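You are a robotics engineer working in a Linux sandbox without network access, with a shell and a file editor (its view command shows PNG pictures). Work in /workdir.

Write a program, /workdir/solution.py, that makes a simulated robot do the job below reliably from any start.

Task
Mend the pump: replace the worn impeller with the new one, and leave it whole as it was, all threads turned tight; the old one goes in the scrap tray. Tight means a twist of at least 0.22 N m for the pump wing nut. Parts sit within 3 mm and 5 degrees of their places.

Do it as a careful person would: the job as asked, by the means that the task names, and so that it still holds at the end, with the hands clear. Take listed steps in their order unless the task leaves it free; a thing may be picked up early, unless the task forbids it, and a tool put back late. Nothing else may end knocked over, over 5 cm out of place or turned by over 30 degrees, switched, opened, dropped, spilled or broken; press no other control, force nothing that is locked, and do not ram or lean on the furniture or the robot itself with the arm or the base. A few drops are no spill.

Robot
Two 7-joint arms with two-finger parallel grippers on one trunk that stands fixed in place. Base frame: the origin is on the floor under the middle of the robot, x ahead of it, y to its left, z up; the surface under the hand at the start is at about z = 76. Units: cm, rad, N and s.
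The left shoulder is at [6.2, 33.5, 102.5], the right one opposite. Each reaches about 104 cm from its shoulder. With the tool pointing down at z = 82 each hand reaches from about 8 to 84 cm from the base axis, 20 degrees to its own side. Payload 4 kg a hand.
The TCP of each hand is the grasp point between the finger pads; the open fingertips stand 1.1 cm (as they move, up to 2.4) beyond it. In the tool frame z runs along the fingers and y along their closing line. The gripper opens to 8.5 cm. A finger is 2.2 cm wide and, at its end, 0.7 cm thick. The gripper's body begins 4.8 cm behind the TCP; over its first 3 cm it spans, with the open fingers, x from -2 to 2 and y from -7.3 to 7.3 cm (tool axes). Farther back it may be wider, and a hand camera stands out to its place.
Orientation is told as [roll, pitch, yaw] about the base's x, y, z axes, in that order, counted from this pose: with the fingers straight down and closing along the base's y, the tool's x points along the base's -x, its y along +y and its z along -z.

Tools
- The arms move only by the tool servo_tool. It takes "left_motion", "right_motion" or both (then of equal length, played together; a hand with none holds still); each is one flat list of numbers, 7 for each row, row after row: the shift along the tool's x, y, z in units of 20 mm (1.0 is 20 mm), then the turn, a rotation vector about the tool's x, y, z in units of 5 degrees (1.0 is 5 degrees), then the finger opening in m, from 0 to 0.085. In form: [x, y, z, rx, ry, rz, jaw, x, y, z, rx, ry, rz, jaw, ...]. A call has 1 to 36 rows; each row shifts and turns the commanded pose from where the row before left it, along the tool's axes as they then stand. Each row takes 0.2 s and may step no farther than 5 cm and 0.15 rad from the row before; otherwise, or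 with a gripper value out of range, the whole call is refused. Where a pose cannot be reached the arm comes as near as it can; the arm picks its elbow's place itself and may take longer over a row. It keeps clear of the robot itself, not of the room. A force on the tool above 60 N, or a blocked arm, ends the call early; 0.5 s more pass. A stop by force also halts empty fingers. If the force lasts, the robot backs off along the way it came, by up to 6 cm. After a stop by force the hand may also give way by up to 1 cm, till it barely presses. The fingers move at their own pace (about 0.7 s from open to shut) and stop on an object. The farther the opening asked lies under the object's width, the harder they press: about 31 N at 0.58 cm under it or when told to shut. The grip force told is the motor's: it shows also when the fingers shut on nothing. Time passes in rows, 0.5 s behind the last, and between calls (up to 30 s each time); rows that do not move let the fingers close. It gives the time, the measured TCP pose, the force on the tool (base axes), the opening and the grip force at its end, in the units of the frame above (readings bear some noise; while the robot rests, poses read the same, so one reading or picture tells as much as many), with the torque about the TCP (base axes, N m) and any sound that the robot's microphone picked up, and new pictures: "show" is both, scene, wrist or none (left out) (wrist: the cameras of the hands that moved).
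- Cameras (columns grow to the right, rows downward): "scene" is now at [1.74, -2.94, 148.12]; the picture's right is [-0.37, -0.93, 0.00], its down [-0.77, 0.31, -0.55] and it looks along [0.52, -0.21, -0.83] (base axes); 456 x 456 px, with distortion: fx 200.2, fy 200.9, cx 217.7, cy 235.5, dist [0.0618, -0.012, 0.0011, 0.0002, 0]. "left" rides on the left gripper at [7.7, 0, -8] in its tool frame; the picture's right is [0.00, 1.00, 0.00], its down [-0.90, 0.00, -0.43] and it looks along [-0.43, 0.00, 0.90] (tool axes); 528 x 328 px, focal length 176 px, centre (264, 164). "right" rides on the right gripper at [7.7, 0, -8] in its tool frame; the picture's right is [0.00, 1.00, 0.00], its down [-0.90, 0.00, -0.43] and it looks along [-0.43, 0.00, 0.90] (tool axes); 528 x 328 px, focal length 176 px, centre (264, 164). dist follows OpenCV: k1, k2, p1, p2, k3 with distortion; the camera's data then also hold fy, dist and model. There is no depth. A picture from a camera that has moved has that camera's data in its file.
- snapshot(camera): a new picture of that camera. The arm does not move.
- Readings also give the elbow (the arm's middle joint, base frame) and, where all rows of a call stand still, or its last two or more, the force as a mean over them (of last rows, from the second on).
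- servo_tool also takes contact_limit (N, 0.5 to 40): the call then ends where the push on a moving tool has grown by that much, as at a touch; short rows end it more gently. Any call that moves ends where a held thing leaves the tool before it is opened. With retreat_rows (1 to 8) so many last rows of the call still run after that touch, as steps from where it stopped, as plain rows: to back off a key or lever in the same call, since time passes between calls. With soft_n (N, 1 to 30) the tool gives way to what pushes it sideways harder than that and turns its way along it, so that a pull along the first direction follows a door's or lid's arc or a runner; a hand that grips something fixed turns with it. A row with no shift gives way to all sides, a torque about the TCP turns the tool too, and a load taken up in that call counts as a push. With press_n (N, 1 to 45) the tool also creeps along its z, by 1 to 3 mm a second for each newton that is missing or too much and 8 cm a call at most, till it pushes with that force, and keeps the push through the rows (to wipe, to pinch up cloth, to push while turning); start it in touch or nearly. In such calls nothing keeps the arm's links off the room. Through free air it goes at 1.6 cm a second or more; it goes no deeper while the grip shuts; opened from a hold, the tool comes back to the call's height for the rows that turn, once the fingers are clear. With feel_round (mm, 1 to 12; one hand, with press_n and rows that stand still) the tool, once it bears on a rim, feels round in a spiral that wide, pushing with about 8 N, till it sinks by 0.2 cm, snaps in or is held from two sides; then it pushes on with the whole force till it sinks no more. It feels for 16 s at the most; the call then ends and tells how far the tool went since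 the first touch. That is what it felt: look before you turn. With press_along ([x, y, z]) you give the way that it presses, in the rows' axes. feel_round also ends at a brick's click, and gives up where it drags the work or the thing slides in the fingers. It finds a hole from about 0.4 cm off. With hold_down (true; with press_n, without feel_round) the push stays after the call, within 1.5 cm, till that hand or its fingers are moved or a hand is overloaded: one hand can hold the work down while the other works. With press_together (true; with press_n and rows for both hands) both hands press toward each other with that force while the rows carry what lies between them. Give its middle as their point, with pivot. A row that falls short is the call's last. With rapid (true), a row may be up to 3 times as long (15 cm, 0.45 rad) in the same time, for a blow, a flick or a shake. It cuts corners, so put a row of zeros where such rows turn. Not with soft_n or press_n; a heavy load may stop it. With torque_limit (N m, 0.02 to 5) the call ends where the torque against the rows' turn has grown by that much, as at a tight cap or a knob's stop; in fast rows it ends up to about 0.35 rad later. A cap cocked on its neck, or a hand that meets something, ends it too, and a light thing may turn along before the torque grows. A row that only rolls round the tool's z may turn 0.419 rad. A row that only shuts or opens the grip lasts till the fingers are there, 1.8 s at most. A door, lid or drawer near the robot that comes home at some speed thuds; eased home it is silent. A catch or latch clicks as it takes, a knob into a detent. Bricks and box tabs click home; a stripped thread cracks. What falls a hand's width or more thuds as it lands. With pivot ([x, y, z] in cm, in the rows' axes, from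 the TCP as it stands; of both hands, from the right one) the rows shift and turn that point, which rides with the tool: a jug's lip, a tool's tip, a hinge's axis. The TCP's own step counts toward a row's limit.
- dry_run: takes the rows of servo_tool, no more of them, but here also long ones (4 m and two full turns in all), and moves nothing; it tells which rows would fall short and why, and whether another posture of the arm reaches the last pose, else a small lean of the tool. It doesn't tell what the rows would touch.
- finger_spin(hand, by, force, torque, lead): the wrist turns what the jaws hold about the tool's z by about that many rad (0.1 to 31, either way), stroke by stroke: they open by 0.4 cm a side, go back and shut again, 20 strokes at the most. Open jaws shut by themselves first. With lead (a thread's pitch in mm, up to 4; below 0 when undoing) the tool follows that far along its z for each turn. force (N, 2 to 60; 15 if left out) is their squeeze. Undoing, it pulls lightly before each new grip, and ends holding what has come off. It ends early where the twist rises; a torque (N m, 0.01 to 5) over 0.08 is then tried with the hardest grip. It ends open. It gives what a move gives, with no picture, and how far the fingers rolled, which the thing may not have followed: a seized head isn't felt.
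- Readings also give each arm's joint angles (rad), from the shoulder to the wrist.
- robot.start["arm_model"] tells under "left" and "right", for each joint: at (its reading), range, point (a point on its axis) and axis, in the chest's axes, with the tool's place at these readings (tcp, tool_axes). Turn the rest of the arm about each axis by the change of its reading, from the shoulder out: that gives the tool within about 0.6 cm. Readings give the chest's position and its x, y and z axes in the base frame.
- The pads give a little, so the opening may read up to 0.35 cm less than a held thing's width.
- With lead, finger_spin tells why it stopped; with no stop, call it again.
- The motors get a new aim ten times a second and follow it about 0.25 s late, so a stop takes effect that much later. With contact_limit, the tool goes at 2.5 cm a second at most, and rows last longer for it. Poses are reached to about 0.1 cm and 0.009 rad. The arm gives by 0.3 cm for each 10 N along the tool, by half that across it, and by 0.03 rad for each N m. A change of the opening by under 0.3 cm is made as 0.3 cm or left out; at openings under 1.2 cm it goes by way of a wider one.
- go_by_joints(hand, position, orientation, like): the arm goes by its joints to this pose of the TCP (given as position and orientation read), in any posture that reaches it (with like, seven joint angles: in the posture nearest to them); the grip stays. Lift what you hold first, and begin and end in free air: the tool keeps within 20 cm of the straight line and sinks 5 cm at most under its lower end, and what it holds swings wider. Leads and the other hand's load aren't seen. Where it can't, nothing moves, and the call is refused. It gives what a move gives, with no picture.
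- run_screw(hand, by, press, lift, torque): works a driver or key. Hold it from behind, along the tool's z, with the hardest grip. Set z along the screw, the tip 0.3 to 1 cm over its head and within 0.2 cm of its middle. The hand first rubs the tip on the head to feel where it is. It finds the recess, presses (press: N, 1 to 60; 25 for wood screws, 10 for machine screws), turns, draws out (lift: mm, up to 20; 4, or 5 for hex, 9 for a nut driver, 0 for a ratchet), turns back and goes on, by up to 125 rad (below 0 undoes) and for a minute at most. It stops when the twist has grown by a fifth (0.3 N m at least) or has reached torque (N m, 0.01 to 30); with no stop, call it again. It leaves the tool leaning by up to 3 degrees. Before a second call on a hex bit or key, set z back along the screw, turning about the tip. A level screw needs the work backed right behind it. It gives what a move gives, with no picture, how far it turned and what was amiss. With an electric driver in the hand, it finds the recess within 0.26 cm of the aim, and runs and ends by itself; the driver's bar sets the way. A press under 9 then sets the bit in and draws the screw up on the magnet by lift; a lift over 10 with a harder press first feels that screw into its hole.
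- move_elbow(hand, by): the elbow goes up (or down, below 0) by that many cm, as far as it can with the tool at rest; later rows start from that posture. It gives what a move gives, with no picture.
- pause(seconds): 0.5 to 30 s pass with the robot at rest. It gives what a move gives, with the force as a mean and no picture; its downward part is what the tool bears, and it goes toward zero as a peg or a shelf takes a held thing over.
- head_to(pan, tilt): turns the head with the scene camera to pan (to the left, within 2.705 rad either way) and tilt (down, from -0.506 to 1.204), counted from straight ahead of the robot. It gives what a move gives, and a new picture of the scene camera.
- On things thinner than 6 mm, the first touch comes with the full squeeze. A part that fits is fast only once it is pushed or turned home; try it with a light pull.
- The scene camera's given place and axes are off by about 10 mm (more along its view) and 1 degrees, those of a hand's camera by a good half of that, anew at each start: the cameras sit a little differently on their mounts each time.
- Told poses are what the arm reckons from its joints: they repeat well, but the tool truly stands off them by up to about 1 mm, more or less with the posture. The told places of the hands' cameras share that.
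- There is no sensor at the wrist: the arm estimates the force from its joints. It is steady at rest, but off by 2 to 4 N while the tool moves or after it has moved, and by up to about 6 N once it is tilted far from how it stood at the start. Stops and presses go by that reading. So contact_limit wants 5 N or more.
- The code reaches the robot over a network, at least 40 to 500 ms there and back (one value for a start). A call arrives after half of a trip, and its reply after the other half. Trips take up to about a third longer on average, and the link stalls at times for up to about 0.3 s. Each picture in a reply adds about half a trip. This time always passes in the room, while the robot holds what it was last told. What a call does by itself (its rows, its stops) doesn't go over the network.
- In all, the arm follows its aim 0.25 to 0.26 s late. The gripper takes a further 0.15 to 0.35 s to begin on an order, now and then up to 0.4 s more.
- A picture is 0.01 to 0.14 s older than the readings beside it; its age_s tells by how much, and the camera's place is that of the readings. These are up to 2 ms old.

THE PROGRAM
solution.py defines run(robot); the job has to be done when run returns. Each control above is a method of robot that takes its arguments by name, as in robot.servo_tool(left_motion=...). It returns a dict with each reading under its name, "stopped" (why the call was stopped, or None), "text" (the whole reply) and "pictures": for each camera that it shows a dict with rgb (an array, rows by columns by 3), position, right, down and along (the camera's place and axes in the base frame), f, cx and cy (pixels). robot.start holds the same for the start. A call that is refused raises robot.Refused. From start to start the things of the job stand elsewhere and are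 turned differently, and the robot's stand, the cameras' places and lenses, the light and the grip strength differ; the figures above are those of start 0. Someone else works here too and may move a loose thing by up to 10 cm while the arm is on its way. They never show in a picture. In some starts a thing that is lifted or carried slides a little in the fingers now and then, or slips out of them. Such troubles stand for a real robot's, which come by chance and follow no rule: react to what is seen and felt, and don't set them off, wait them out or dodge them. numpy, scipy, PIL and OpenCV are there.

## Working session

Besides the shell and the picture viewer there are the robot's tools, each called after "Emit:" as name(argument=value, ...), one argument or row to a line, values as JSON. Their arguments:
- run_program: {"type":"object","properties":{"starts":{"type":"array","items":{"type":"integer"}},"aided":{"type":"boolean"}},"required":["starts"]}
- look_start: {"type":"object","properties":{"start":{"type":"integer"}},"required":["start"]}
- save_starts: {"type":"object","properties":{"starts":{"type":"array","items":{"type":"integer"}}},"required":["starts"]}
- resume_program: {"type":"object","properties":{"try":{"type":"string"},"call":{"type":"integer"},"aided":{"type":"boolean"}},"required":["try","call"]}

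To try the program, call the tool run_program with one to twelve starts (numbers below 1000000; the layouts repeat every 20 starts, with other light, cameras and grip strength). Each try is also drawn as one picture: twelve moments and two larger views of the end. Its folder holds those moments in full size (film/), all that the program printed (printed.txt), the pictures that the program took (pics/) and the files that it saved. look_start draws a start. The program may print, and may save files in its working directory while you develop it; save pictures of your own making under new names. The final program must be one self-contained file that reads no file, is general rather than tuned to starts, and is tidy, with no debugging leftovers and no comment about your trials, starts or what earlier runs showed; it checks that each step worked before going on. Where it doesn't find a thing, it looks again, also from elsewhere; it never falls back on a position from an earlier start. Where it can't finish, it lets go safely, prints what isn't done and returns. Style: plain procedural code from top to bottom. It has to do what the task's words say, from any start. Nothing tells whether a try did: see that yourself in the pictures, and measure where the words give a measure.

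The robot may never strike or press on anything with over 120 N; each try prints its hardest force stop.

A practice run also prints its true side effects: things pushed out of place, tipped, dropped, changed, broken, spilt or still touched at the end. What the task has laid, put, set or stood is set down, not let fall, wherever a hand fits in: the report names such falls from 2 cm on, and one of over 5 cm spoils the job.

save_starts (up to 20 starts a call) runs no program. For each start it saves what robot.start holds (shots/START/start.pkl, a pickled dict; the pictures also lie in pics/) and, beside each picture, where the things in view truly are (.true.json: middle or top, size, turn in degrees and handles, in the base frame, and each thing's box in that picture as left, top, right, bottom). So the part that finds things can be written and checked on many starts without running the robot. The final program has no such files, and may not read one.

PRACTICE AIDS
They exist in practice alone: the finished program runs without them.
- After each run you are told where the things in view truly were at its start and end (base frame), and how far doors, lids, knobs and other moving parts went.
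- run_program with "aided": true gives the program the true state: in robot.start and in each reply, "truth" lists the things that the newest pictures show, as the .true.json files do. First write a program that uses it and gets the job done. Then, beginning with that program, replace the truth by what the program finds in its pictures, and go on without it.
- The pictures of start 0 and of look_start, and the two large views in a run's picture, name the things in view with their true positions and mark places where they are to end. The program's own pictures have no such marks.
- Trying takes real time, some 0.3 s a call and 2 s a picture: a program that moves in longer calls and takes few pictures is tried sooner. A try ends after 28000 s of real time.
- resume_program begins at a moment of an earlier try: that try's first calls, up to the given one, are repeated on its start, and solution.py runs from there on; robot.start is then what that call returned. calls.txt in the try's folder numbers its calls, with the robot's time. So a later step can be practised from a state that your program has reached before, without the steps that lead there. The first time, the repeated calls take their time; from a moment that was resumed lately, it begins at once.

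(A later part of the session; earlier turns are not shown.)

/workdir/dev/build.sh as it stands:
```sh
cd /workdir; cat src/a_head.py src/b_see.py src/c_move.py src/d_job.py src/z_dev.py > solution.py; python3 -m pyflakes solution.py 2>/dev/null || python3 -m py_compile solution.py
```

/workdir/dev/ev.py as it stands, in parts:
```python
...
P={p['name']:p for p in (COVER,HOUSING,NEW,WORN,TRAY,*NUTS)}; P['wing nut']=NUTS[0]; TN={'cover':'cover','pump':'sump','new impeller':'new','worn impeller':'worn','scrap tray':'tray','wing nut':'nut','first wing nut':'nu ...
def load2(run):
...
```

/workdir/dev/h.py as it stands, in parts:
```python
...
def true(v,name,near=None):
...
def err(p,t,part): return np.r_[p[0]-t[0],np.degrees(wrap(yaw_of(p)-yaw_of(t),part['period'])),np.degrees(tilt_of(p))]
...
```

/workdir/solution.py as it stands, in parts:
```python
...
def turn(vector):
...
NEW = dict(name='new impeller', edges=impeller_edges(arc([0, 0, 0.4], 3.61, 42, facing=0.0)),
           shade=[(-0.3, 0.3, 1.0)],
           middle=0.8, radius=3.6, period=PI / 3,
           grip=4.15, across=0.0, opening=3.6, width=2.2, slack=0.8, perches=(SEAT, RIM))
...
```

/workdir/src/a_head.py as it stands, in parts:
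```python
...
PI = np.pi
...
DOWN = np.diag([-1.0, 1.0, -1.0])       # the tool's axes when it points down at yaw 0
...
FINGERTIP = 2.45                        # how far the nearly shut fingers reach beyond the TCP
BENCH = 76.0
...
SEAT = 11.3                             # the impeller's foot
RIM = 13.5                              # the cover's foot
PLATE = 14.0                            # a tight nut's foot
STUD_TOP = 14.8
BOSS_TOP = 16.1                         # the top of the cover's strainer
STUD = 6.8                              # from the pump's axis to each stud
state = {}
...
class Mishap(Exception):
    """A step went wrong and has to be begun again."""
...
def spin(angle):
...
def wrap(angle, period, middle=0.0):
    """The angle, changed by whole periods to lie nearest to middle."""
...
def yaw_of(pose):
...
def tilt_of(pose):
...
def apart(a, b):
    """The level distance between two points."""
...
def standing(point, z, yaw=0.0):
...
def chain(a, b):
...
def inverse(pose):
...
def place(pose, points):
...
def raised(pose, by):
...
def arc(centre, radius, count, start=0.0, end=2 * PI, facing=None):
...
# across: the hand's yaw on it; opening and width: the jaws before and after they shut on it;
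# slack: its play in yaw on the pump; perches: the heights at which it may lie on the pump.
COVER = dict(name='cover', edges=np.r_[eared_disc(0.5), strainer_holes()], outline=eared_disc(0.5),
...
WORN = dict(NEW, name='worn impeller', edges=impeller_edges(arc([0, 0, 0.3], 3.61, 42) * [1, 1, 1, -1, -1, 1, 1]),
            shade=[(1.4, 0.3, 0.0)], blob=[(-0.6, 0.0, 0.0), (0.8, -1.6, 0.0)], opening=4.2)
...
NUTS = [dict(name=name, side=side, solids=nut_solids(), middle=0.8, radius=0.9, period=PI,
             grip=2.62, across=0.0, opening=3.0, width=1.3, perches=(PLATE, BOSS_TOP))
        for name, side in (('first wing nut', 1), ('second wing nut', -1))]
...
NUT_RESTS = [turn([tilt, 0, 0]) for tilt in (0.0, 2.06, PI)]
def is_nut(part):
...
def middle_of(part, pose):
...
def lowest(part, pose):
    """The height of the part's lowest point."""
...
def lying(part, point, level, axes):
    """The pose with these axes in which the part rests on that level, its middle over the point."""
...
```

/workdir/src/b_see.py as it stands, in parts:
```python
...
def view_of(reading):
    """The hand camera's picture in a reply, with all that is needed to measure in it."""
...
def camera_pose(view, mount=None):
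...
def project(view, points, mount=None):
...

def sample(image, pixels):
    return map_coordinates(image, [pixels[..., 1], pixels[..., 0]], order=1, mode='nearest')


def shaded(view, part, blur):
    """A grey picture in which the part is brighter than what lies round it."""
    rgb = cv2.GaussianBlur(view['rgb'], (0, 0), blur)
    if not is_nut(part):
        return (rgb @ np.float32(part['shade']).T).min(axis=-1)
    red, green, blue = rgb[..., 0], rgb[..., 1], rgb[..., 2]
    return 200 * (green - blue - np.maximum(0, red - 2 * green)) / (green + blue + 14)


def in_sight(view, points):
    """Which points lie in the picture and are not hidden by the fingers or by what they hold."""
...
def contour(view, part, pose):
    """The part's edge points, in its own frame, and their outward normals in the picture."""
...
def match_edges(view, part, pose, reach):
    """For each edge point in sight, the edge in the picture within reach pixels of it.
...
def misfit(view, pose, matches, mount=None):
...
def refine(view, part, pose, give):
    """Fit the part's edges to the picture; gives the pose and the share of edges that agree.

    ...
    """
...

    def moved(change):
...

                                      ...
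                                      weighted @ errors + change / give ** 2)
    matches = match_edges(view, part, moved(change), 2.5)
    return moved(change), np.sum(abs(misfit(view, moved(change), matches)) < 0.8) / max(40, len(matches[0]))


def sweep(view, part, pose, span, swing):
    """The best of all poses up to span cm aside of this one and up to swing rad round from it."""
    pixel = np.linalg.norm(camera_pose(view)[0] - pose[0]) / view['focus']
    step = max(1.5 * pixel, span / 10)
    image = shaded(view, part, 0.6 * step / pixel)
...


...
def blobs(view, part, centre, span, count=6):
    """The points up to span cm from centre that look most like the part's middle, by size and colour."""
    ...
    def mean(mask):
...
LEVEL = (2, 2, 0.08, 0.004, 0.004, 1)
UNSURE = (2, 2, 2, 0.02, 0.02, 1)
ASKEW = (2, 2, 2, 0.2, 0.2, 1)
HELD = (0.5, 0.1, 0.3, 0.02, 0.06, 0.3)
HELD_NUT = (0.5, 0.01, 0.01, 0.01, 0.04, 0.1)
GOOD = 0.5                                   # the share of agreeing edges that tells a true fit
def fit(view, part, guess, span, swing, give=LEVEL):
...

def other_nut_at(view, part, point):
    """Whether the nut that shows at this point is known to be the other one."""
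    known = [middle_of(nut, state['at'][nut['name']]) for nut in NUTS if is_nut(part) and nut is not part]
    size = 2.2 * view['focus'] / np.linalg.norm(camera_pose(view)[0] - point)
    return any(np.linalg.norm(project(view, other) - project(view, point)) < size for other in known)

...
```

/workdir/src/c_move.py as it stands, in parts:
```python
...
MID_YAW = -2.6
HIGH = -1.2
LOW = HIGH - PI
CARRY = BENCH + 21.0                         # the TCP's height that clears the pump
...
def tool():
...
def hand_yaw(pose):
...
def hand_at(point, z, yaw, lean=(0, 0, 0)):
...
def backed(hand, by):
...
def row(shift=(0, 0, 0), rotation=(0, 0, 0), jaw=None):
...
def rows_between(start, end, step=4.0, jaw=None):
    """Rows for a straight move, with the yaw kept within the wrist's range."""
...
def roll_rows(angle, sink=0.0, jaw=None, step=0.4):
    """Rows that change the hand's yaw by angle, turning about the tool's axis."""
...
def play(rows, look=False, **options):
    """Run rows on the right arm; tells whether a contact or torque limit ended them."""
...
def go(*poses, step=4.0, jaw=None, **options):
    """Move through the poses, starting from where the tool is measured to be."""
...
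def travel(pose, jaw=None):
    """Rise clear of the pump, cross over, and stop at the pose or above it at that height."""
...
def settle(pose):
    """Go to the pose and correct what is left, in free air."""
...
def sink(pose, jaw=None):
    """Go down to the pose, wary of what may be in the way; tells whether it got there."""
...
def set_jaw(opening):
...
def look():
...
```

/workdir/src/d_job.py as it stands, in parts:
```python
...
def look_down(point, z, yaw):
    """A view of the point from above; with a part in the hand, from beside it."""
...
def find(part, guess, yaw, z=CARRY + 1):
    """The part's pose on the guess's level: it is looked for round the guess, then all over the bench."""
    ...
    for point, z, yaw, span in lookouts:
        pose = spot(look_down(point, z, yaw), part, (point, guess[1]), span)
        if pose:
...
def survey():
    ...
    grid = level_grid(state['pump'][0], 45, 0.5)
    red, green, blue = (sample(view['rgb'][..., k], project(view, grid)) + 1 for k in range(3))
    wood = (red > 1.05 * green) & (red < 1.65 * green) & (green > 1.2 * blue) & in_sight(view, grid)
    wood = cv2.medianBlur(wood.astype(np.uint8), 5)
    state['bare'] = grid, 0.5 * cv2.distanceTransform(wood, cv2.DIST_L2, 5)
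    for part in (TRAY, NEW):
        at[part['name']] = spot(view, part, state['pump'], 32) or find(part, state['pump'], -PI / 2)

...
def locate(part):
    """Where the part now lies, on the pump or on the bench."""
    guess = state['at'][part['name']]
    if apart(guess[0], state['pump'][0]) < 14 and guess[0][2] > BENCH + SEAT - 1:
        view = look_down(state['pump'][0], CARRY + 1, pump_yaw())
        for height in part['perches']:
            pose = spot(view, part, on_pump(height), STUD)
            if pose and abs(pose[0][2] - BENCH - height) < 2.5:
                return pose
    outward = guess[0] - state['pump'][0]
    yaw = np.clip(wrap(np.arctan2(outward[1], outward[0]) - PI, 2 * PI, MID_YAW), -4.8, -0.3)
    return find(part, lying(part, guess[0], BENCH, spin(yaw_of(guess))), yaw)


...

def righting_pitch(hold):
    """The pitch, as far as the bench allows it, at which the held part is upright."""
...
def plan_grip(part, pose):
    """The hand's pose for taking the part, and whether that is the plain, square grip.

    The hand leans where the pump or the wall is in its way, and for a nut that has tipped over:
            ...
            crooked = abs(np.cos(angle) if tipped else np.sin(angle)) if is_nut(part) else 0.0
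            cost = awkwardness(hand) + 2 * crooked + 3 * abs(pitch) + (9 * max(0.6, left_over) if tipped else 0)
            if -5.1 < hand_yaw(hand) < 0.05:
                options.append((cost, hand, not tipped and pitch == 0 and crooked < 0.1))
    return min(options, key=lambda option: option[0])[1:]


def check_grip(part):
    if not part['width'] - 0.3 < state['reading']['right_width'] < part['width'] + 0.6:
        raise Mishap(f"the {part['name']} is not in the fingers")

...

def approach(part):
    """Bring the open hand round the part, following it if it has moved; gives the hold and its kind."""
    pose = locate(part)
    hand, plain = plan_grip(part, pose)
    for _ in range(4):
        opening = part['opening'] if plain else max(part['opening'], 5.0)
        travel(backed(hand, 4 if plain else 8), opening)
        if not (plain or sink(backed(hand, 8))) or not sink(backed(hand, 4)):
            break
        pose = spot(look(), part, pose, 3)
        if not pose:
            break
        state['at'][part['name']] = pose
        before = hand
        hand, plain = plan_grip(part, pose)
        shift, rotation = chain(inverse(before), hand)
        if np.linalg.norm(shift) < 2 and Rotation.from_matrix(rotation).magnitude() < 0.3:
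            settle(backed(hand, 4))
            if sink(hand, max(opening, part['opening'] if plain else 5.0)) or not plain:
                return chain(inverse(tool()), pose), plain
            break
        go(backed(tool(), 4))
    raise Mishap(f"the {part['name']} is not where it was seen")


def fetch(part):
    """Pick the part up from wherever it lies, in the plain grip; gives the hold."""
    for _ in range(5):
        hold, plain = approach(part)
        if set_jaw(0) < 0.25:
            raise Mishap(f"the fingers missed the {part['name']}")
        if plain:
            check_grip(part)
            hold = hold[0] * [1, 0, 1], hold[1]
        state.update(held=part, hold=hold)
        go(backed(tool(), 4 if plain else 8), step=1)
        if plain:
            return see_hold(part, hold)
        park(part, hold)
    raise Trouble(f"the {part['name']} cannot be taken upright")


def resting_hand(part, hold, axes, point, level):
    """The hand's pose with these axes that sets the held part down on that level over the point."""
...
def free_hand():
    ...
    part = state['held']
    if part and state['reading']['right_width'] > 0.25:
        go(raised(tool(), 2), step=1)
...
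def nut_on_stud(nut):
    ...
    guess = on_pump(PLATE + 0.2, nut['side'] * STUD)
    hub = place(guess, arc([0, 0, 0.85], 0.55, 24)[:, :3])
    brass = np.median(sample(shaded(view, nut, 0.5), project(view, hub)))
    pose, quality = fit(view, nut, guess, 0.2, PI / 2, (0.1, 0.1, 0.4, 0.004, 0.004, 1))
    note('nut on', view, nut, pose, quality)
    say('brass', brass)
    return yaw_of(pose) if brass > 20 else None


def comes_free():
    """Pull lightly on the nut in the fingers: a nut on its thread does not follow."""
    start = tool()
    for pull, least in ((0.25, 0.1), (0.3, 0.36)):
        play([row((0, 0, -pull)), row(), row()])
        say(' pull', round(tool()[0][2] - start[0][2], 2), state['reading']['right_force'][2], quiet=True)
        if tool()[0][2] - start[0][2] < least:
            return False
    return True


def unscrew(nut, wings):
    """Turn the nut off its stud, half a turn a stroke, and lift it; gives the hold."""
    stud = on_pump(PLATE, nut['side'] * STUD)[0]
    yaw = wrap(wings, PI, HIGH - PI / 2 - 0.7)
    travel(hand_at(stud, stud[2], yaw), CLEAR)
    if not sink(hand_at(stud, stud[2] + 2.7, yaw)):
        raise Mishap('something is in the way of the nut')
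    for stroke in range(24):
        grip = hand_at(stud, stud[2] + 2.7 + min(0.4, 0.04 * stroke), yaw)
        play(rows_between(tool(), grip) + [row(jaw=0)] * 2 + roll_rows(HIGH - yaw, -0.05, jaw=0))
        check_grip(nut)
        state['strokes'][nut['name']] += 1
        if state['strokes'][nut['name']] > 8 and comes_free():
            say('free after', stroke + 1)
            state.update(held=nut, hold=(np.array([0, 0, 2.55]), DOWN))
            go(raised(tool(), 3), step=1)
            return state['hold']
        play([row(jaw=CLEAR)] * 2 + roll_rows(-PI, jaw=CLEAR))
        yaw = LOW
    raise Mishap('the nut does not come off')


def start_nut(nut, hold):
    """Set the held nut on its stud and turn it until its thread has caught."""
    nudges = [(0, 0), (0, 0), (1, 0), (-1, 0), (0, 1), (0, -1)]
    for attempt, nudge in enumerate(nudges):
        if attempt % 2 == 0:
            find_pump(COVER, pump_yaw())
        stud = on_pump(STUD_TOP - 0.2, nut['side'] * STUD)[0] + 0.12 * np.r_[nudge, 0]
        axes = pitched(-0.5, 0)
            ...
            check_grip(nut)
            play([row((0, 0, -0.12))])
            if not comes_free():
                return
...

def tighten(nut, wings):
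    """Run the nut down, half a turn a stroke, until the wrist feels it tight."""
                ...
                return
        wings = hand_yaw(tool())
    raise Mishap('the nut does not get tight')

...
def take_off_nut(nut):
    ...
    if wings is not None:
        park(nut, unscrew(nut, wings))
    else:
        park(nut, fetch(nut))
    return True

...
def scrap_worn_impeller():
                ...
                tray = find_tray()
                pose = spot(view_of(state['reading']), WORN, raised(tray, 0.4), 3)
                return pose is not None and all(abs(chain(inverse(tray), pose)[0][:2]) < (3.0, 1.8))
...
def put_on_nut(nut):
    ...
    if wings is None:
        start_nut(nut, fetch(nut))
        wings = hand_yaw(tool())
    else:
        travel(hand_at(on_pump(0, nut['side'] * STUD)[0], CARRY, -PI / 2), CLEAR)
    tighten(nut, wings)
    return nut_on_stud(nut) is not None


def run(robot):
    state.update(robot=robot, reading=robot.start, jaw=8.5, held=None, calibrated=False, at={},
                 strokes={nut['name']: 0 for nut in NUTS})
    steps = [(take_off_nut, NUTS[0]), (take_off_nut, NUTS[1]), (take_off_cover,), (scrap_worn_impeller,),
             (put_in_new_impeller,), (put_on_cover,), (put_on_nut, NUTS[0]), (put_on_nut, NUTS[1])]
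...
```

View /workdir/dev/a.png

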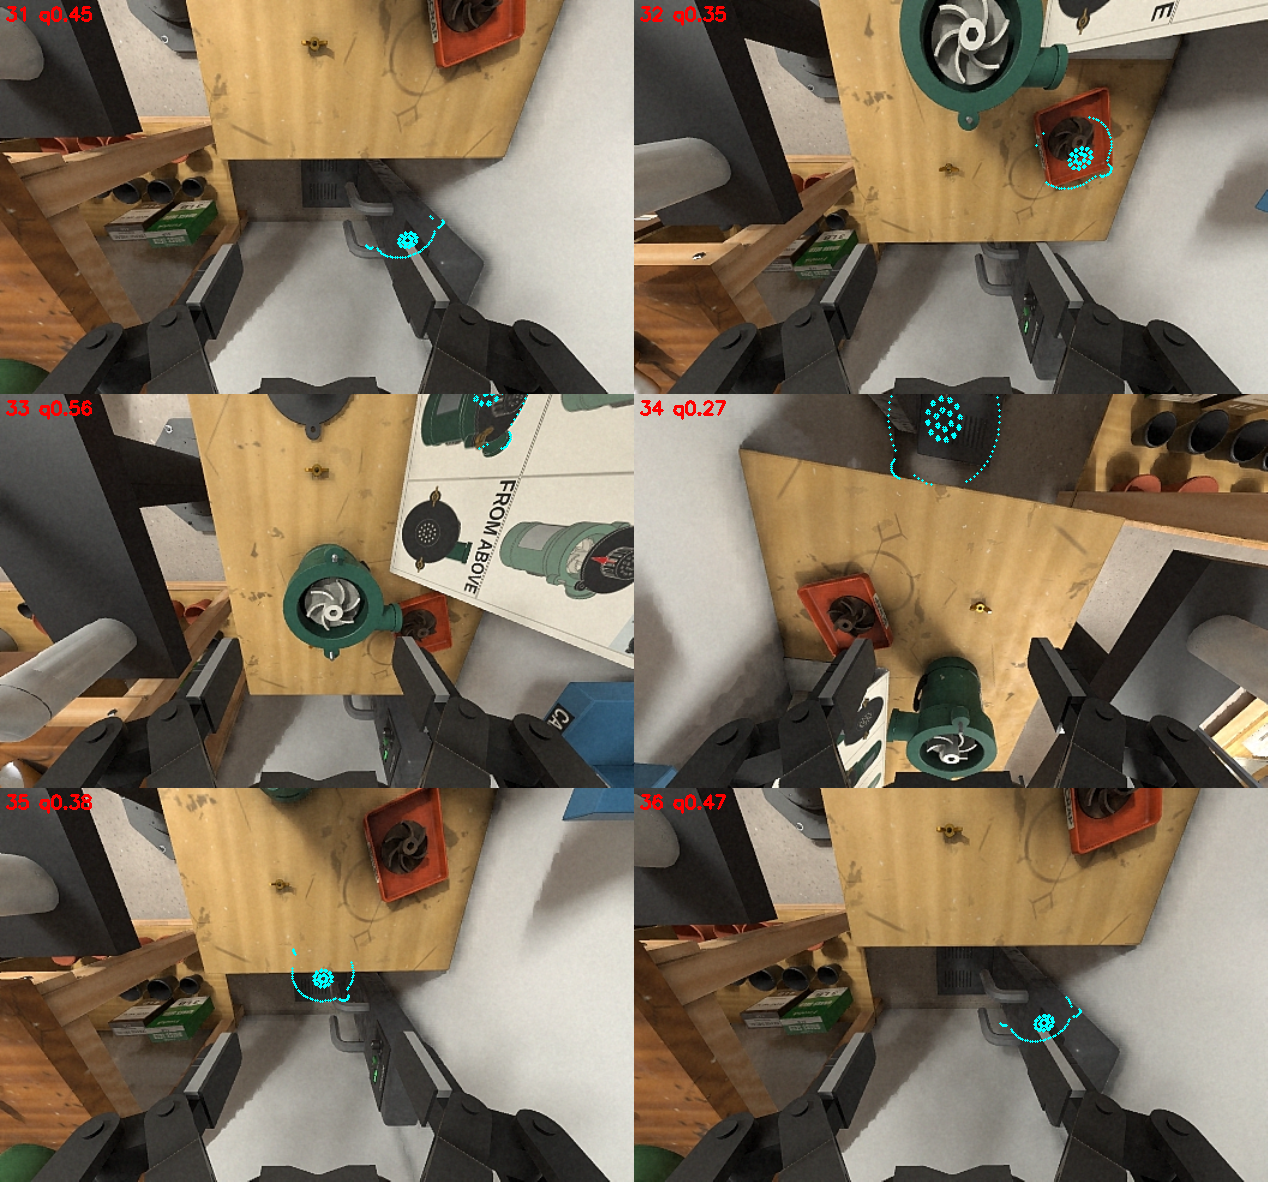

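```bash
cd /workdir && python3 dev/ev.py 017 | grep -v '^     ' ; cp -r src dev/old017; python3 - <<'E'
import re
p='/workdir/src/b_see.py'; s=open(p).read()
s=s.replace('''def shaded(view, part, blur):
    """A grey picture in which the part is brighter than what lies round it."""
    rgb = cv2.GaussianBlur(view['rgb'], (0, 0), blur)
    if not is_nut(part):
        return (rgb @ np.float32(part['shade']).T).min(axis=-1)
    red, green, blue = rgb[..., 0], rgb[..., 1], rgb[..., 2]
    return 200 * (green - blue - np.maximum(0, red - 2 * green)) / (green + blue + 14)
''','''def yellowness(rgb):
    red, green, blue = rgb[..., 0], rgb[..., 1], rgb[..., 2]
    return 200 * (green - blue - np.maximum(0, red - 2 * green)) / (green + blue + 14)


def shaded(view, part, blur):
    """A grey picture in which the part is brighter than what lies round it."""
    rgb = cv2.GaussianBlur(view['rgb'], (0, 0), blur)
    if is_nut(part):
        return np.maximum(yellowness(rgb), 0.7 * state['wood'])
    return (rgb @ np.float32(part['shade']).T).min(axis=-1)


def is_brass(view, points):
    """Whether the picture is clearly yellower at these points than the bench is."""
    return np.median(sample(shaded(view, NUTS[0], 0.5), project(view, points))) > 1.35 * state['wood']
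''')
s=s.replace('''    matches = match_edges(view, part, moved(change), 2.5)
    return moved(change), np.sum(abs(misfit(view, moved(change), matches)) < 0.8) / max(40, len(matches[0]))
''','''    pose = moved(change)
    matches = match_edges(view, part, pose, 2.5)
    agreeing = np.sum(abs(misfit(view, pose, matches)) < max(0.8, 0.085 / pixel_size(view, pose[0])))
    return pose, agreeing / max(40, len(matches[0]), 0.5 * len(contour(view, part, pose)[0]))
''')
s=s.replace('''def sample(image, pixels):''','''def pixel_size(view, point):
    return np.linalg.norm(camera_pose(view)[0] - point) / view['focus']


def sample(image, pixels):''')
s=s.replace('''    pixel = np.linalg.norm(camera_pose(view)[0] - pose[0]) / view['focus']
''','''    pixel = pixel_size(view, pose[0])
''')
s=s.replace('''    size = 2.2 * view['focus'] / np.linalg.norm(camera_pose(view)[0] - point)
''','''    size = 2.2 / pixel_size(view, point)
''')
open(p,'w').write(s)
E
cat > dev/re.py <<'E'
# re-run the noted fits from their noted poses with the present code
exec(open('dev/ev.py').read().split("if __name__")[0])
WOOD={}
def wood_of(V):
    v=V[9] if len(V)>40 and V[9]['tool'][0][2]>105 else V[1]
    rgb=v['rgb']; r,g,b=[rgb[...,k]+1 for k in range(3)]
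    m=(r>1.05*g)&(r<1.65*g)&(g>1.2*b)&(r>140); return np.median(yellowness(rgb)[m])
if __name__=='__main__':
  G={}
  for d in sorted(sum([glob.glob(f'/workdir/runs/{a}_*') for a in sys.argv[1:]],[])):
    V,N=load2(d.split('/')[-1]); state['wood']=wood_of(V)
    for n in N:
        v=V[n['shot']]; part=P[n['part']]; state['mount']=n['mount']
        ts=[t for t in v['truth'] if TN[n['part']] in t['name'] and 'centre' in t]
        if n['tag']=='cal' or not ts or n['quality']<0.3: continue
        give={'held':HELD_NUT if is_nut(part) else HELD,'nut on':(0.1, 0.1, 0.4, 0.004, 0.004, 1),'sits':(1,1,1,.05,.05,1)}.get(n['tag'],LEVEL if n['shot']>1 else UNSURE)
        pose,q=refine(v,part,n['pose'],give)
        t=true(v,TN[n['part']],pose[0]); up=tilt_of(pose)<0.5
        e=err(pose,t,part); e[:2]=(v['tool'][1].T@np.r_[e[:2],0])[:2]
        if not up: e[:2]=(middle_of(part,pose)-t[0])[:2]; e[2:]=0
        ok=np.hypot(*e[:2])<0.8 or n['shot']<2
        near=np.linalg.norm(v['tool'][0]-pose[0])<9
        G.setdefault((n['tag'],n['part'].split(' ',1)[1] if is_nut(part) else n['part'],'true' if ok else 'FALSE','near' if near else 'far',up),[]).append(np.r_[e,n['quality'],q])
  for k in sorted(G):
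    a=np.array(G[k]); print(k,len(a),'med',np.median(a[:,:5],0),'max',abs(a[:,:2]).max(0),'q old',np.percentile(a[:,5],[0,50,100]),'new',np.percentile(a[:,6],[0,50,100]))
E
mv dev/re.py dev/redo.py; python3 dev/redo.py 015 016 017
```

```text
('spot', 'cover') 135 med [ 0.01  0.01 -0.01 -0.07  0.06  0.93] max [75.47 22.37  1.55 88.48  3.1 ] minq 0.18
('spot', 'scrap tray') 20 med [-0.01 -0.04  0.   -0.26  0.03  0.97] max [0.26 0.46 0.1  0.57 0.1 ] minq 0.59
('spot', 'new impeller') 22 med [-0.    0.02  0.    0.17  0.02  0.88] max [0.22 0.33 0.04 1.11 0.07] minq 0.82
('nut on', 'first wing nut') 32 med [ 0.1   0.01  0.29 -0.84  0.01  0.24] max [20.25  8.45 14.4  89.88  0.03] minq 0.11
('nut on', 'second wing nut') 28 med [-0.02  0.09  0.33  0.39  0.02  0.33] max [13.34  1.58 14.5  68.84  0.05] minq 0.13
('held', 'cover') 19 med [ 0.02 -0.01  0.05  0.1   0.16  0.91] max [0.7  0.54 0.16 0.58 1.11] minq 0.18
('spot', 'worn impeller') 18 med [ 0.04 -0.03  0.02  0.21  0.02  0.74] max [0.23 0.17 0.09 0.81 0.1 ] minq 0.66
('held', 'worn impeller') 6 med [0.01 0.11 0.05 0.23 3.26 0.5 ] max [ 0.47  0.28  0.33 11.48  4.37] minq 0.28
('tray', 'scrap tray') 6 med [-0.13  0.05 -0.06 -0.2   0.04  0.85] max [0.59 0.48 0.08 0.56 0.09] minq 0.75
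('held', 'new impeller') 14 med [0.04 0.03 0.04 0.35 0.34 0.73] max [0.14 0.16 0.22 1.06 0.6 ] minq 0.65
('spot', 'pump') 20 med [ 0.04 -0.   -0.08  0.08  0.02  1.  ] max [0.14 0.22 0.11 0.61 0.06] minq 0.90
('sits', 'new impeller') 7 med [ 0.12 -0.04  0.07  0.23  0.47  0.91] max [0.16 0.14 0.2  0.71 0.8 ] minq 0.89
('sits', 'cover') 6 med [ 0.02 -0.01  0.    0.21  0.22  0.97] max [0.08 0.19 0.05 0.55 0.27] minq 0.96
('spot', 'first wing nut') 40 med [-0.01 -0.   -0.   -0.24  0.02  0.68] max [  5.34   5.86   1.78  84.75 179.99] minq 0.20
('held', 'first wing nut') 21 med [-0.01 -0.01  0.02 -1.51  0.29  0.6 ] max [0.24 0.16 0.25 5.42 0.86] minq 0.50
('spot', 'second wing nut') 35 med [-1.91  1.07 14.94 -0.14  0.03  0.53] max [ 19.85  19.2   17.15  88.32 179.88] minq 0.00
('held', 'second wing nut') 20 med [-0.05  0.    0.03 -1.81  0.69  0.68] max [0.22 0.14 0.25 5.15 1.81] minq 0.42
('held', 'cover', 'true', 'near', np.True_) 18 med [ 0.01 -0.02  0.05  0.1   0.17] max [0.15 0.17] q old [0.88 0.91 0.96] new [0.9  0.91 0.98]
('held', 'new impeller', 'true', 'near', np.True_) 14 med [0.04 0.03 0.05 0.35 0.37] max [0.14 0.17] q old [0.65 0.73 0.79] new [0.67 0.78 0.86]
('held', 'wing nut', 'true', 'near', np.True_) 47 med [-0.   -0.01  0.03 -0.58  0.88] max [0.29 0.17] q old [0.42 0.68 0.9 ] new [0.53 0.78 1.  ]
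('held', 'worn impeller', 'true', 'near', np.True_) 5 med [-0.16  0.07 -0.08 -1.09  3.86] max [0.45 0.3 ] q old [0.31 0.52 0.54] new [0.43 0.56 0.63]
('nut on', 'wing nut', 'FALSE', 'far', np.True_) 2 med [ 2.23  0.74  7.41 29.57  0.04] max [13.3   1.53] q old [0.32 0.35 0.37] new [0.   0.09 0.18]
('nut on', 'wing nut', 'true', 'far', np.True_) 27 med [ 0.   -0.    0.06  0.29  0.02] max [0.19 0.14] q old [0.5  0.69 0.84] new [0.6  0.79 0.86]
('sits', 'cover', 'true', 'near', np.True_) 6 med [ 0.02 -0.01  0.    0.21  0.23] max [0.08 0.19] q old [0.96 0.97 0.98] new [0.97 0.97 0.98]
('sits', 'new impeller', 'true', 'far', np.True_) 7 med [ 0.12 -0.04  0.07  0.23  0.5 ] max [0.16 0.14] q old [0.89 0.91 0.93] new [0.89 0.91 0.93]
('spot', 'cover', 'FALSE', 'far', np.True_) 8 med [-41.45  21.55   0.    40.15   0.05] max [75.46 22.37] q old [0.3  0.41 0.56] new [0.22 0.31 0.39]
('spot', 'cover', 'true', 'far', np.True_) 37 med [ 0.06  0.01 -0.01 -0.2   0.15] max [0.72 0.67] q old [0.63 0.94 1.  ] new [0.63 0.95 1.  ]
('spot', 'cover', 'true', 'near', np.True_) 86 med [ 0.    0.01 -0.01 -0.05  0.09] max [0.22 0.19] q old [0.84 0.93 0.99] new [0.85 0.94 0.99]
('spot', 'new impeller', 'true', 'far', np.True_) 17 med [-0.   -0.   -0.    0.53  0.03] max [0.22 0.33] q old [0.82 0.89 0.94] new [0.82 0.89 0.94]
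('spot', 'new impeller', 'true', 'near', np.True_) 7 med [-0.01  0.02 -0.    0.03  0.09] max [0.14 0.14] q old [0.86 0.88 0.92] new [0.87 0.89 0.92]
('spot', 'pump', 'true', 'far', np.True_) 13 med [ 0.05 -0.02 -0.09  0.13  0.03] max [0.14 0.22] q old [1. 1. 1.] new [1. 1. 1.]
('spot', 'pump', 'true', 'near', np.True_) 7 med [ 0.04  0.   -0.09  0.06  0.08] max [0.12 0.23] q old [0.9  0.93 0.97] new [0.89 0.93 0.97]
('spot', 'scrap tray', 'true', 'far', np.True_) 22 med [-0.05 -0.04 -0.01 -0.2   0.05] max [0.26 0.46] q old [0.59 0.96 1.  ] new [0.59 0.98 1.  ]
('spot', 'wing nut', 'FALSE', 'far', np.False_) 12 med [ -4.18 -15.57   0.     0.     0.  ] max [15.65 20.21] q old [0.48 0.57 0.7 ] new [0.3  0.38 0.5 ]
('spot', 'wing nut', 'FALSE', 'far', np.True_) 1 med [ -4.38  12.41  14.   -83.86   0.01] max [ 4.38 12.41] q old [0.51 0.51 0.51] new [0.25 0.25 0.25]
('spot', 'wing nut', 'FALSE', 'near', np.False_) 4 med [-1.36 -5.75  0.    0.    0.  ] max [ 3.2  12.63] q old [0.48 0.54 0.59] new [0.27 0.39 0.51]
('spot', 'wing nut', 'FALSE', 'near', np.True_) 3 med [-2.29 18.85 16.1  49.96  0.01] max [19.72 18.91] q old [0.37 0.48 0.53] new [0.28 0.3  0.37]
('spot', 'wing nut', 'true', 'far', np.False_) 16 med [-0.01  0.04  0.    0.    0.  ] max [0.17 0.18] q old [0.67 0.75 0.93] new [0.68 0.76 0.93]
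('spot', 'wing nut', 'true', 'far', np.True_) 21 med [ 0.03  0.02 -0.01 -0.24  0.02] max [0.19 0.16] q old [0.75 0.89 1.  ] new [0.75 0.89 1.  ]
('spot', 'wing nut', 'true', 'near', np.False_) 15 med [-0.    0.06  0.    0.    0.  ] max [0.38 0.29] q old [0.4  0.72 0.83] new [0.47 0.85 0.89]
('spot', 'wing nut', 'true', 'near', np.True_) 33 med [-0.03 -0.01  0.   -0.31  0.02] max [0.16 0.18] q old [0.52 0.68 0.92] new [0.57 0.76 0.98]
('spot', 'worn impeller', 'true', 'far', np.True_) 12 med [ 0.04 -0.04  0.03  0.27  0.03] max [0.23 0.12] q old [0.72 0.74 0.89] new [0.72 0.74 0.89]
('spot', 'worn impeller', 'true', 'near', np.True_) 6 med [ 0.01 -0.    0.03  0.23  0.04] max [0.15 0.17] q old [0.66 0.7  0.75] new [0.67 0.71 0.75]
('tray', 'scrap tray', 'true', 'far', np.True_) 3 med [-0.3   0.22 -0.08 -0.43  0.05] max [0.6  0.48] q old [0.75 0.78 0.95] new [0.75 0.8  0.95]
('tray', 'scrap tray', 'true', 'near', np.True_) 3 med [-0.06 -0.06 -0.07 -0.    0.05] max [0.21 0.07] q old [0.82 0.88 0.97] new [0.82 0.88 0.97]
```

```bash
cd /workdir && python3 - <<'E'
p='/workdir/src/b_see.py'; s=open(p).read()
i=s.index('def other_nut_at')
s=s[:i]+'''def doubt_about(view, nut, pose):
    """What speaks against a nut's fit: its colour, an unlikely way to lie, or being the other nut."""
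    inside = np.concatenate([(corners + corners.mean(0)) / 2 for corners in nut['solids']])
    if not is_brass(view, place(pose, inside)):
        return np.inf
    other, = (state['at'][other['name']] for other in NUTS if other is not nut)
    pixels = project(view, middle_of(nut, other)) - project(view, middle_of(nut, pose))
    if np.linalg.norm(pixels) * pixel_size(view, pose[0]) < 1.5:
        return np.inf if other[0][2] > BENCH + RIM else 0.25
    return 0.15 if tilt_of(pose) > 2.6 else 0.0


def spot(view, part, guesses, span):
    """The part's pose up to span cm from a guessed one and on about the same level, or None."""
    gives = [LEVEL] if state['calibrated'] else [UNSURE]
    if state['calibrated'] and 'grip' in part and not is_nut(part):
        gives.append(ASKEW)
    trials = [(guess, 0.8, 0.15) for guess in guesses]
    for guess in guesses:
        for point in blobs(view, part, middle_of(part, guess), span):
            for axes in NUT_RESTS if is_nut(part) else [spin(yaw_of(guess))]:
                swing = part['period'] / 2 if abs(axes[2, 2]) > 0.9 else PI
                trials.append((lying(part, point, lowest(part, guess), axes), 0.4 + 0.4 * part['radius'], swing))
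    best, merit = None, 0.0
    for start, shift, swing in trials:
        start = sweep(view, part, start, shift, swing)
        for give in gives:
            pose, quality = refine(view, part, start, give)
            doubt = doubt_about(view, part, pose) if is_nut(part) else 0.05 * (give is ASKEW)
            if quality > part.get('good', GOOD) and quality - doubt > merit + 0.05:
                best, merit = pose, quality - doubt
        if merit > 0.8:
            break
    note('spot', view, part, best or guesses[0], merit)
    return best
'''
open(p,'w').write(s)

p='/workdir/src/a_head.py'; s=open(p).read()
s=s.replace("width=1.3, perches=(PLATE, BOSS_TOP))","width=1.3, perches=(PLATE, BOSS_TOP), good=0.4)")
s=s.replace("# slack: its play in yaw on the pump; perches: the heights at which it may lie on the pump.",
"# slack: its play in yaw on the pump; perches: the heights at which it may lie on the pump;\n# good: the share of its edges that has to agree with a picture, where that is not the usual one.")
open(p,'w').write(s)

p='/workdir/src/d_job.py'; s=open(p).read()
def rep(a,b):
    global s
    assert s.count(a)==1,(a,s.count(a)); s=s.replace(a,b)
rep("part, (point, guess[1]), span)","part, [(point, guess[1])], span)")
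rep('''    red, green, blue = (sample(view['rgb'][..., k], project(view, grid)) + 1 for k in range(3))
    wood = (red > 1.05 * green) & (red < 1.65 * green) & (green > 1.2 * blue) & in_sight(view, grid)
    wood = cv2.medianBlur''','''    red, green, blue = (sample(view['rgb'][..., k], project(view, grid)) + 1 for k in range(3))
    wood = (red > 1.05 * green) & (red < 1.65 * green) & (green > 1.2 * blue) & in_sight(view, grid)
    state['wood'] = np.median(sample(yellowness(view['rgb']), project(view, grid[wood])))
    wood = cv2.medianBlur''')
rep("spot(view, part, state['pump'], 32)","spot(view, part, [state['pump']], 32)")
rep('''    guess = state['at'][part['name']]
    if apart(guess[0], state['pump'][0]) < 14 and guess[0][2] > BENCH + SEAT - 1:
        view = look_down(state['pump'][0], CARRY + 1, pump_yaw())
        for height in part['perches']:
            pose = spot(view, part, on_pump(height), STUD)
            if pose and abs(pose[0][2] - BENCH - height) < 2.5:
                return pose
    outward = guess[0] - state['pump'][0]
    yaw = np.clip(wrap(np.arctan2(outward[1], outward[0]) - PI, 2 * PI, MID_YAW), -4.8, -0.3)
    return find(part, lying(part, guess[0], BENCH, spin(yaw_of(guess))), yaw)
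''','''    guess, pose = state['at'][part['name']], None
    if apart(guess[0], state['pump'][0]) < 16 and guess[0][2] > BENCH + SEAT - 1:
        for yaw in (pump_yaw(), pump_yaw() - PI + 0.1):
            view = look_down(state['pump'][0], CARRY + 1, max(yaw, -5.0))
            pose = spot(view, part, [on_pump(height) for height in part['perches']], STUD)
            if pose:
                break
    if not pose or pose[0][2] < BENCH + SEAT - 2:
        outward = guess[0] - state['pump'][0]
        yaw = np.clip(wrap(np.arctan2(outward[1], outward[0]) - PI, 2 * PI, MID_YAW), -4.8, -0.3)
        pose = find(part, lying(part, guess[0], BENCH, spin(yaw_of(guess))), yaw)
    state['at'][part['name']] = pose
    return pose
''')
rep('''def righting_pitch(hold):''','''def finger_trouble(part, hand, opening):
    """How much the fingers are likely to meet on their way down round the part."""
    trouble = sum(np.linalg.norm(hand[0] - failed[0]) < 2.5 and abs(hand[1][:, 1] @ failed[1][:, 1]) > 0.93
                  for failed in state['failed grips'])
    if is_nut(part):
        tips = [[x, side * (opening / 2 + y), FINGERTIP] for x in (-1.1, 0, 1.1) for y in (0, 0.8) for side in (-1, 1)]
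        tips = place(inverse(state['pump']), place(hand, np.array(tips)))
        for along, radius, top in ((0, 2.9, BOSS_TOP), (STUD, 0.5, STUD_TOP), (-STUD, 0.5, STUD_TOP)):
            trouble += np.any((np.hypot(tips[:, 0] - along, tips[:, 1]) < radius) & (tips[:, 2] < top))
    return trouble


def righting_pitch(hold):''')
rep('''    """The hand's pose for taking the part, and whether that is the plain, square grip.
''','''    """The hand's pose and opening for taking the part, and whether that is the plain, square grip.
''')
rep('''            cost = awkwardness(hand) + 2 * crooked + 3 * abs(pitch) + (9 * max(0.6, left_over) if tipped else 0)
            if -5.1 < hand_yaw(hand) < 0.05:
                options.append((cost, hand, not tipped and pitch == 0 and crooked < 0.1))
''','''            plain = not tipped and pitch == 0 and crooked < 0.1
            opening = part['opening'] if plain else max(part['opening'], 4.8)
            cost = (awkwardness(hand) + 2 * crooked + 3 * abs(pitch) + 9 * max(0.6, left_over) * tipped
                    + 12 * finger_trouble(part, hand, opening))
            if -5.1 < hand_yaw(hand) < 0.05:
                options.append((cost, hand, opening, plain))
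''')
i=s.index('def approach(part)'); j=s.index('def resting_hand')
s=s[:i]+'''def approach(part):
    """Bring the open hand round the part, following it if it has moved; gives the hold and its kind."""
    pose = locate(part)
    hand, opening, plain = plan_grip(part, pose)
    for _ in range(4):
        travel(backed(hand, 4 if plain else 8), opening)
        if not (plain or sink(backed(hand, 8))) or not sink(backed(hand, 4)):
            break
        pose = spot(look(), part, [pose], 3)
        if not pose:
            break
        state['at'][part['name']] = pose
        before = hand
        hand, opening, plain = plan_grip(part, pose)
        shift, rotation = chain(inverse(before), hand)
        if np.linalg.norm(shift) < 2 and Rotation.from_matrix(rotation).magnitude() < 0.3:
            set_jaw(opening)
            settle(backed(hand, 4))
            if sink(hand) or (not plain and np.linalg.norm(tool()[0] - hand[0]) < 0.7):
                return chain(inverse(tool()), pose), plain
            break
        go(backed(tool(), 4))
    state['failed grips'].append(hand)
    raise Mishap(f"the fingers do not get round the {part['name']}")


def fetch(part):
    """Pick the part up from wherever it lies, in the plain grip; gives the hold."""
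    for _ in range(5):
        hold, plain = approach(part)
        if set_jaw(0) < 0.25 or (plain and not is_gripped(part)):
            state['failed grips'].append(tool())
            raise Mishap(f"the fingers missed the {part['name']}")
        if plain:
            hold = hold[0] * [1, 0, 1], hold[1]
        state.update(held=part, hold=hold)
        go(backed(tool(), 4 if plain else 8), step=1)
        if plain:
            return see_hold(part, hold)
        park(part, hold)
    raise Mishap(f"the {part['name']} cannot be taken upright")


'''+s[j:]
rep('''def check_grip(part):
    if not part['width'] - 0.3 < state['reading']['right_width'] < part['width'] + 0.6:
''','''def is_gripped(part):
    return part['width'] - 0.3 < state['reading']['right_width'] < part['width'] + 0.6


def check_grip(part):
    if not is_gripped(part):
''')
rep("if part and state['reading']['right_width'] > 0.25:","if part and set_jaw(0) > 0.25:")
rep('''    hub = place(guess, arc([0, 0, 0.85], 0.55, 24)[:, :3])
    brass = np.median(sample(shaded(view, nut, 0.5), project(view, hub)))
    pose, quality = fit(view, nut, guess, 0.2, PI / 2, (0.1, 0.1, 0.4, 0.004, 0.004, 1))
    note('nut on', view, nut, pose, quality)
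    say('brass', brass)
    return yaw_of(pose) if brass > 20 else None
''','''    if not is_brass(view, place(guess, arc([0, 0, 0.85], 0.55, 24)[:, :3])):
        return None
    pose, quality = fit(view, nut, guess, 0.2, PI / 2, (0.1, 0.1, 0.4, 0.004, 0.004, 1))
    note('nut on', view, nut, pose, quality)
    return yaw_of(pose)
''')
i=s.index('def comes_free'); j=s.index('def start_nut')
s=s[:i]+'''def comes_free():
    """Pull a little more and more on the nut in the fingers, until it follows or holds the hand back."""
    start = tool()[0][2]
    for _ in range(8):
        play([row((0, 0, -0.17)), row(), row()])
        say(' pull', round(tool()[0][2] - start, 2), state['reading']['right_force'][2])
        if tool()[0][2] - start > 0.5:
            return True
        if state['reading']['right_force'][2] < -5:
            break
    return False


def reach_round(nut, yaw):
    """Come down with open fingers round the nut on its stud."""
    stud = on_pump(PLATE, nut['side'] * STUD)[0]
    if tool()[0][2] > stud[2] + 5:
        travel(hand_at(stud, stud[2], yaw), CLEAR)
    else:
        play([row(jaw=CLEAR)] * 2 + roll_rows(yaw - hand_yaw(tool()), jaw=CLEAR))
    if not sink(hand_at(stud, stud[2] + 2.75, yaw)):
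        raise Mishap('something is in the way of the nut')


def lift_off(nut):
    """Lift the loose nut off its stud and stand it on the bench."""
    state.update(held=nut, hold=(np.array([0, 0, 2.55]), DOWN))
    go(raised(tool(), 3), step=1)
    park(nut, state['hold'])


def unscrew(nut, wings):
    """Turn the nut, half a turn a stroke, until it is loose in the fingers."""
    stud = on_pump(PLATE, nut['side'] * STUD)[0]
    yaw = wrap(wings, PI, HIGH - PI / 2 - 0.7)
    reach_round(nut, yaw)
    for _ in range(24):
        grip = hand_at(stud, stud[2] + 2.7 + min(0.4, 0.04 * state['strokes'][nut['name']]), yaw)
        play(rows_between(tool(), grip) + [row(jaw=0)] * 2 + roll_rows(HIGH - yaw, -0.05, jaw=0))
        check_grip(nut)
        state['strokes'][nut['name']] += 1
        if state['strokes'][nut['name']] > 8 and comes_free():
            say('free after', state['strokes'])
            return
        play([row(jaw=CLEAR)] * 2 + roll_rows(-PI, jaw=CLEAR))
        yaw = LOW
    raise Mishap('the nut does not come off')


'''+s[j:]
rep('''            play([row((0, 0, -0.12))])
''','')
rep('''    stud = on_pump(PLATE, nut['side'] * STUD)[0]
    for stroke in range(24):
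        yaw = wrap(wings, PI, LOW + PI / 2 + 0.6)
        play([row(jaw=CLEAR)] * 2 + roll_rows(yaw - hand_yaw(tool()), jaw=CLEAR))
        if not sink(hand_at(stud, stud[2] + 2.75, yaw)):
            raise Mishap('something is in the way of the nut')
''','''    for stroke in range(24):
        reach_round(nut, wrap(hand_yaw(tool()), PI, LOW + PI / 2 + 0.6))
''')
rep("        wings = hand_yaw(tool())\n    raise Mishap('the nut does not get tight')","    raise Mishap('the nut does not get tight')")
rep("def tighten(nut, wings):","def tighten(nut):")
rep('''        park(nut, unscrew(nut, wings))
    else:
        park(nut, fetch(nut))
''','''        unscrew(nut, wings)
        lift_off(nut)
    elif locate(nut)[0][2] > BENCH + SEAT:
        park(nut, approach_and_lift)
''')
rep("park(nut, approach_and_lift)","park(nut, pick_up(nut)[0])")
i=s.index('def fetch(part)'); j=s.index('def resting_hand')
s=s[:i]+'''def pick_up(part):
    """Lift the part from wherever it lies; gives the hold, and whether the grip is the plain one."""
    hold, plain = approach(part)
    if set_jaw(0) < 0.25 or (plain and not is_gripped(part)):
        state['failed grips'].append(tool())
        raise Mishap(f"the fingers missed the {part['name']}")
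    state.update(held=part, hold=(hold[0] * [1, 0, 1], hold[1]))
    go(backed(tool(), 4 if plain else 8), step=1)
    return (see_hold(part, state['hold']) if plain else state['hold']), plain


def fetch(part):
    """Take the part in the plain grip, first setting it down where that is possible; gives the hold."""
    for _ in range(5):
        hold, plain = pick_up(part)
        if plain:
            return hold
        park(part, hold)
    raise Mishap(f"the {part['name']} cannot be taken upright")


'''+s[j:]
rep("spot(view_of(state['reading']), WORN, raised(tray, 0.4), 3)","spot(view_of(state['reading']), WORN, [raised(tray, 0.4)], 3)")
rep('''        start_nut(nut, fetch(nut))
        wings = hand_yaw(tool())
    else:
        travel(hand_at(on_pump(0, nut['side'] * STUD)[0], CARRY, -PI / 2), CLEAR)
    tighten(nut, wings)
''','''        start_nut(nut, fetch(nut))
    else:
        reach_round(nut, wrap(wings, PI, MID_YAW))
        set_jaw(0)
        check_grip(nut)
        if comes_free():
            lift_off(nut)
            return False
    tighten(nut)
''')
rep("strokes={nut['name']: 0 for nut in NUTS})","strokes={nut['name']: 0 for nut in NUTS})\n    state['failed grips'] = []")
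s=s.replace("state['failed grips']","state['failed']")
rep("strokes={nut['name']: 0 for nut in NUTS})\n    state['failed'] = []","failed=[], strokes={nut['name']: 0 for nut in NUTS})")
open(p,'w').write(s)
E
bash dev/build.sh; cat > /tmp/v.py <<'E'
exec(open('dev/redo.py').read().split("if __name__=='__main__':")[0])
def note(tag,view,part,pose,q): print('   ',pose[0],round(np.degrees(yaw_of(pose))),round(np.degrees(tilt_of(pose))),'%.2f'%q)
state['calibrated']=True
def on(h): return standing([53,-17.5],BENCH+h,-PI/2)
for run,shots in (('017_start10',(17,20,23,26,27,28)),('017_start11',(12,13,14,19,23,24,25))):
    V,N=load2(run); state['wood']=wood_of(V); print(run,state['wood'])
    state['at']={NUTS[0]['name']:standing([50.8,-1.4],76),NUTS[1]['name']:standing([53,-10.7],90)}
    nut=NUTS[1] if '10' in run else NUTS[0]
    for k in shots:
        v=V[k]; state['mount']=v['mount']; t=time.time(); print(k,[(t['centre'],t['yaw'],t['tilt']) for t in v['truth'] if 'nut' in t['name']])
        spot(v,nut,[on(PLATE),on(BOSS_TOP)],STUD)
        if '10' in run: spot(v,nut,[standing([53,-10.7],BENCH)],13)
        print('    t %.1f'%(time.time()-t))
E
python3 /tmp/v.py
```

```text
017_start10 44.23676
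17 [([51.9, -2.2, 76.7], -154.0, 90), ([50.8, -1.3, 76.9], 168.0, 0)]
    [ 53.  -17.5  90. ] -90 0 0.00
    [51.88 -2.05 76.  ] -78 0 0.43
    t 0.5
20 [([51.9, -2.2, 76.7], -154.0, 90), ([50.8, -1.3, 76.9], 168.0, 0)]
    [ 53.  -17.5  90. ] -90 0 0.00
    [52.67 -1.68 76.  ] -90 0 0.50
    t 1.0
23 [([51.9, -2.2, 76.7], -154.0, 90), ([50.8, -1.3, 76.9], 168.0, 0)]
    [ 53.  -17.5  90. ] -90 0 0.00
    [52.81 -2.54 76.  ] -47 0 0.59
    t 0.5
26 [([51.9, -2.2, 76.7], -154.0, 90), ([50.8, -1.3, 76.9], 168.0, 0)]
    [ 53.  -17.5  90. ] -90 0 0.00
    [51.85 -2.   76.  ] -78 0 0.41
    t 1.4
27 [([51.9, -2.2, 76.7], -154.0, 90), ([50.8, -1.3, 76.9], 168.0, 0)]
    [ 53.  -17.5  90. ] -90 0 0.00
    [52.23 -2.91 76.99] -154 118 0.73
    t 0.9
28 [([51.9, -2.2, 76.7], -154.0, 90), ([50.8, -1.3, 76.9], 168.0, 0)]
    [ 53.  -17.5  90. ] -90 0 0.00
    [52.07 -2.91 76.99] -159 118 0.81
    t 0.5
017_start11 39.721256
12 [([53.0, -10.7, 90.9], -90.0, 0), ([53.5, -21.3, 90.9], -128.0, 0)]
    [ 53.47 -21.3   89.99] 52 0 0.55
    t 2.8
13 [([53.0, -10.7, 90.9], -90.0, 0), ([53.5, -21.3, 90.9], -128.0, 0)]
    [ 53.44 -21.44  90.  ] 50 0 0.83
    t 0.1
14 [([53.0, -10.7, 90.9], -90.0, 0), ([53.5, -21.3, 90.9], -128.0, 0)]
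    [ 53.71 -21.29  89.91] 33 4 0.50
    t 2.0
19 [([53.0, -10.7, 90.9], -90.0, 0), ([53.5, -21.3, 90.9], -128.0, 0)]
    [ 53.47 -21.35  89.99] 52 0 0.53
    t 1.4
23 [([53.0, -10.7, 90.9], -90.0, 0), ([53.5, -21.3, 90.9], -128.0, 0)]
    [ 53.52 -21.4   90.  ] 49 0 0.72
    t 2.9
24 [([53.0, -10.7, 90.9], -90.0, 0), ([53.5, -21.3, 90.9], -128.0, 0)]
    [ 53.05 -18.85  89.92] -55 16 0.42
    t 4.6
25 [([53.0, -10.7, 90.9], -90.0, 0), ([53.5, -21.3, 90.9], -128.0, 0)]
    [ 53.51 -21.11  90.01] 51 0 0.74
    t 2.7
```

```bash
cd /workdir && python3 - <<'E'
p='/workdir/src/d_job.py'; s=open(p).read()
a='''        for yaw in (pump_yaw(), pump_yaw() - PI + 0.1):
            view = look_down(state['pump'][0], CARRY + 1, max(yaw, -5.0))
'''
b='''        for side in (-1, 1):
            view = look_down(state['pump'][0], CARRY + 1, pump_yaw(side))
'''
assert a in s; open(p,'w').write(s.replace(a,b))
E
cat > dev/x2.py <<'E'

# ---- experiment: let go of things in mid-carry
_play, _look2 = play, look
X = dict(rng=None, count={}, watch=None)
def play(rows, look=False, **options):
    part = state['held']
    if X['rng'] is None: X['rng'] = np.random.default_rng(int(1000 * sum(state['robot'].start['right_position'])) + SEED)
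    if part and 'press_n' not in options and X['count'].get(part['name'], 0) < LIMIT.get(part['name'], 2):
        pose = tool()
        for k, r in enumerate(rows[:-2]):
            pose = chain(pose, (np.array(r[:3]) * 2, turn(np.array(r[3:6]) * np.radians(5))))
            d = apart(pose[0], state['pump'][0]); step = np.linalg.norm(r[:3]) * 2
            p = step * (0.045 if d < 13 else 0.008) * (pose[0][2] > 84)
            if k < 30 and X['rng'].random() < p:
                X['count'][part['name']] = X['count'].get(part['name'], 0) + 1; X['watch'] = part
                wide = min(0.085, state['reading']['right_width'] / 100 + 0.015)
                _play(rows[:max(0, k - 1)] + [r[:6] + [wide] for r in rows[max(0, k - 1):k + 3]], **options)
                _play([row()] * 2)
                raise Mishap('FORCED %s at %s' % (part['name'], (pose[0] - state['pump'][0]).round(1)))
    return _play(rows, look, **options)
def look():
    v = _look2()
    if X['watch']:
        key = X['watch']['name'].split()[-1] if X['watch'] not in (NEW, WORN) else X['watch']['name'].split()[0]
        say('TRUTH', [((np.array(t['centre']) - state['pump'][0]).round(1).tolist(), t['yaw'], t['tilt']) for t in state['reading'].get('truth', []) if key in t['name'] and 'centre' in t])
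        X['watch'] = None
    return v
E
bash dev/build.sh; cat dev/x2.py >> solution.py; echo "SEED = 0; LIMIT = {'cover': 1, 'new impeller': 1, 'worn impeller': 1}" >> solution.py; python3 -m pyflakes solution.py; sed -i "s/X\['watch'\] not in (NEW, WORN)/'impeller' not in X['watch']['name']/" dev/x2.py solution.py
```

```text
python3.13: No module named pyflakes
```

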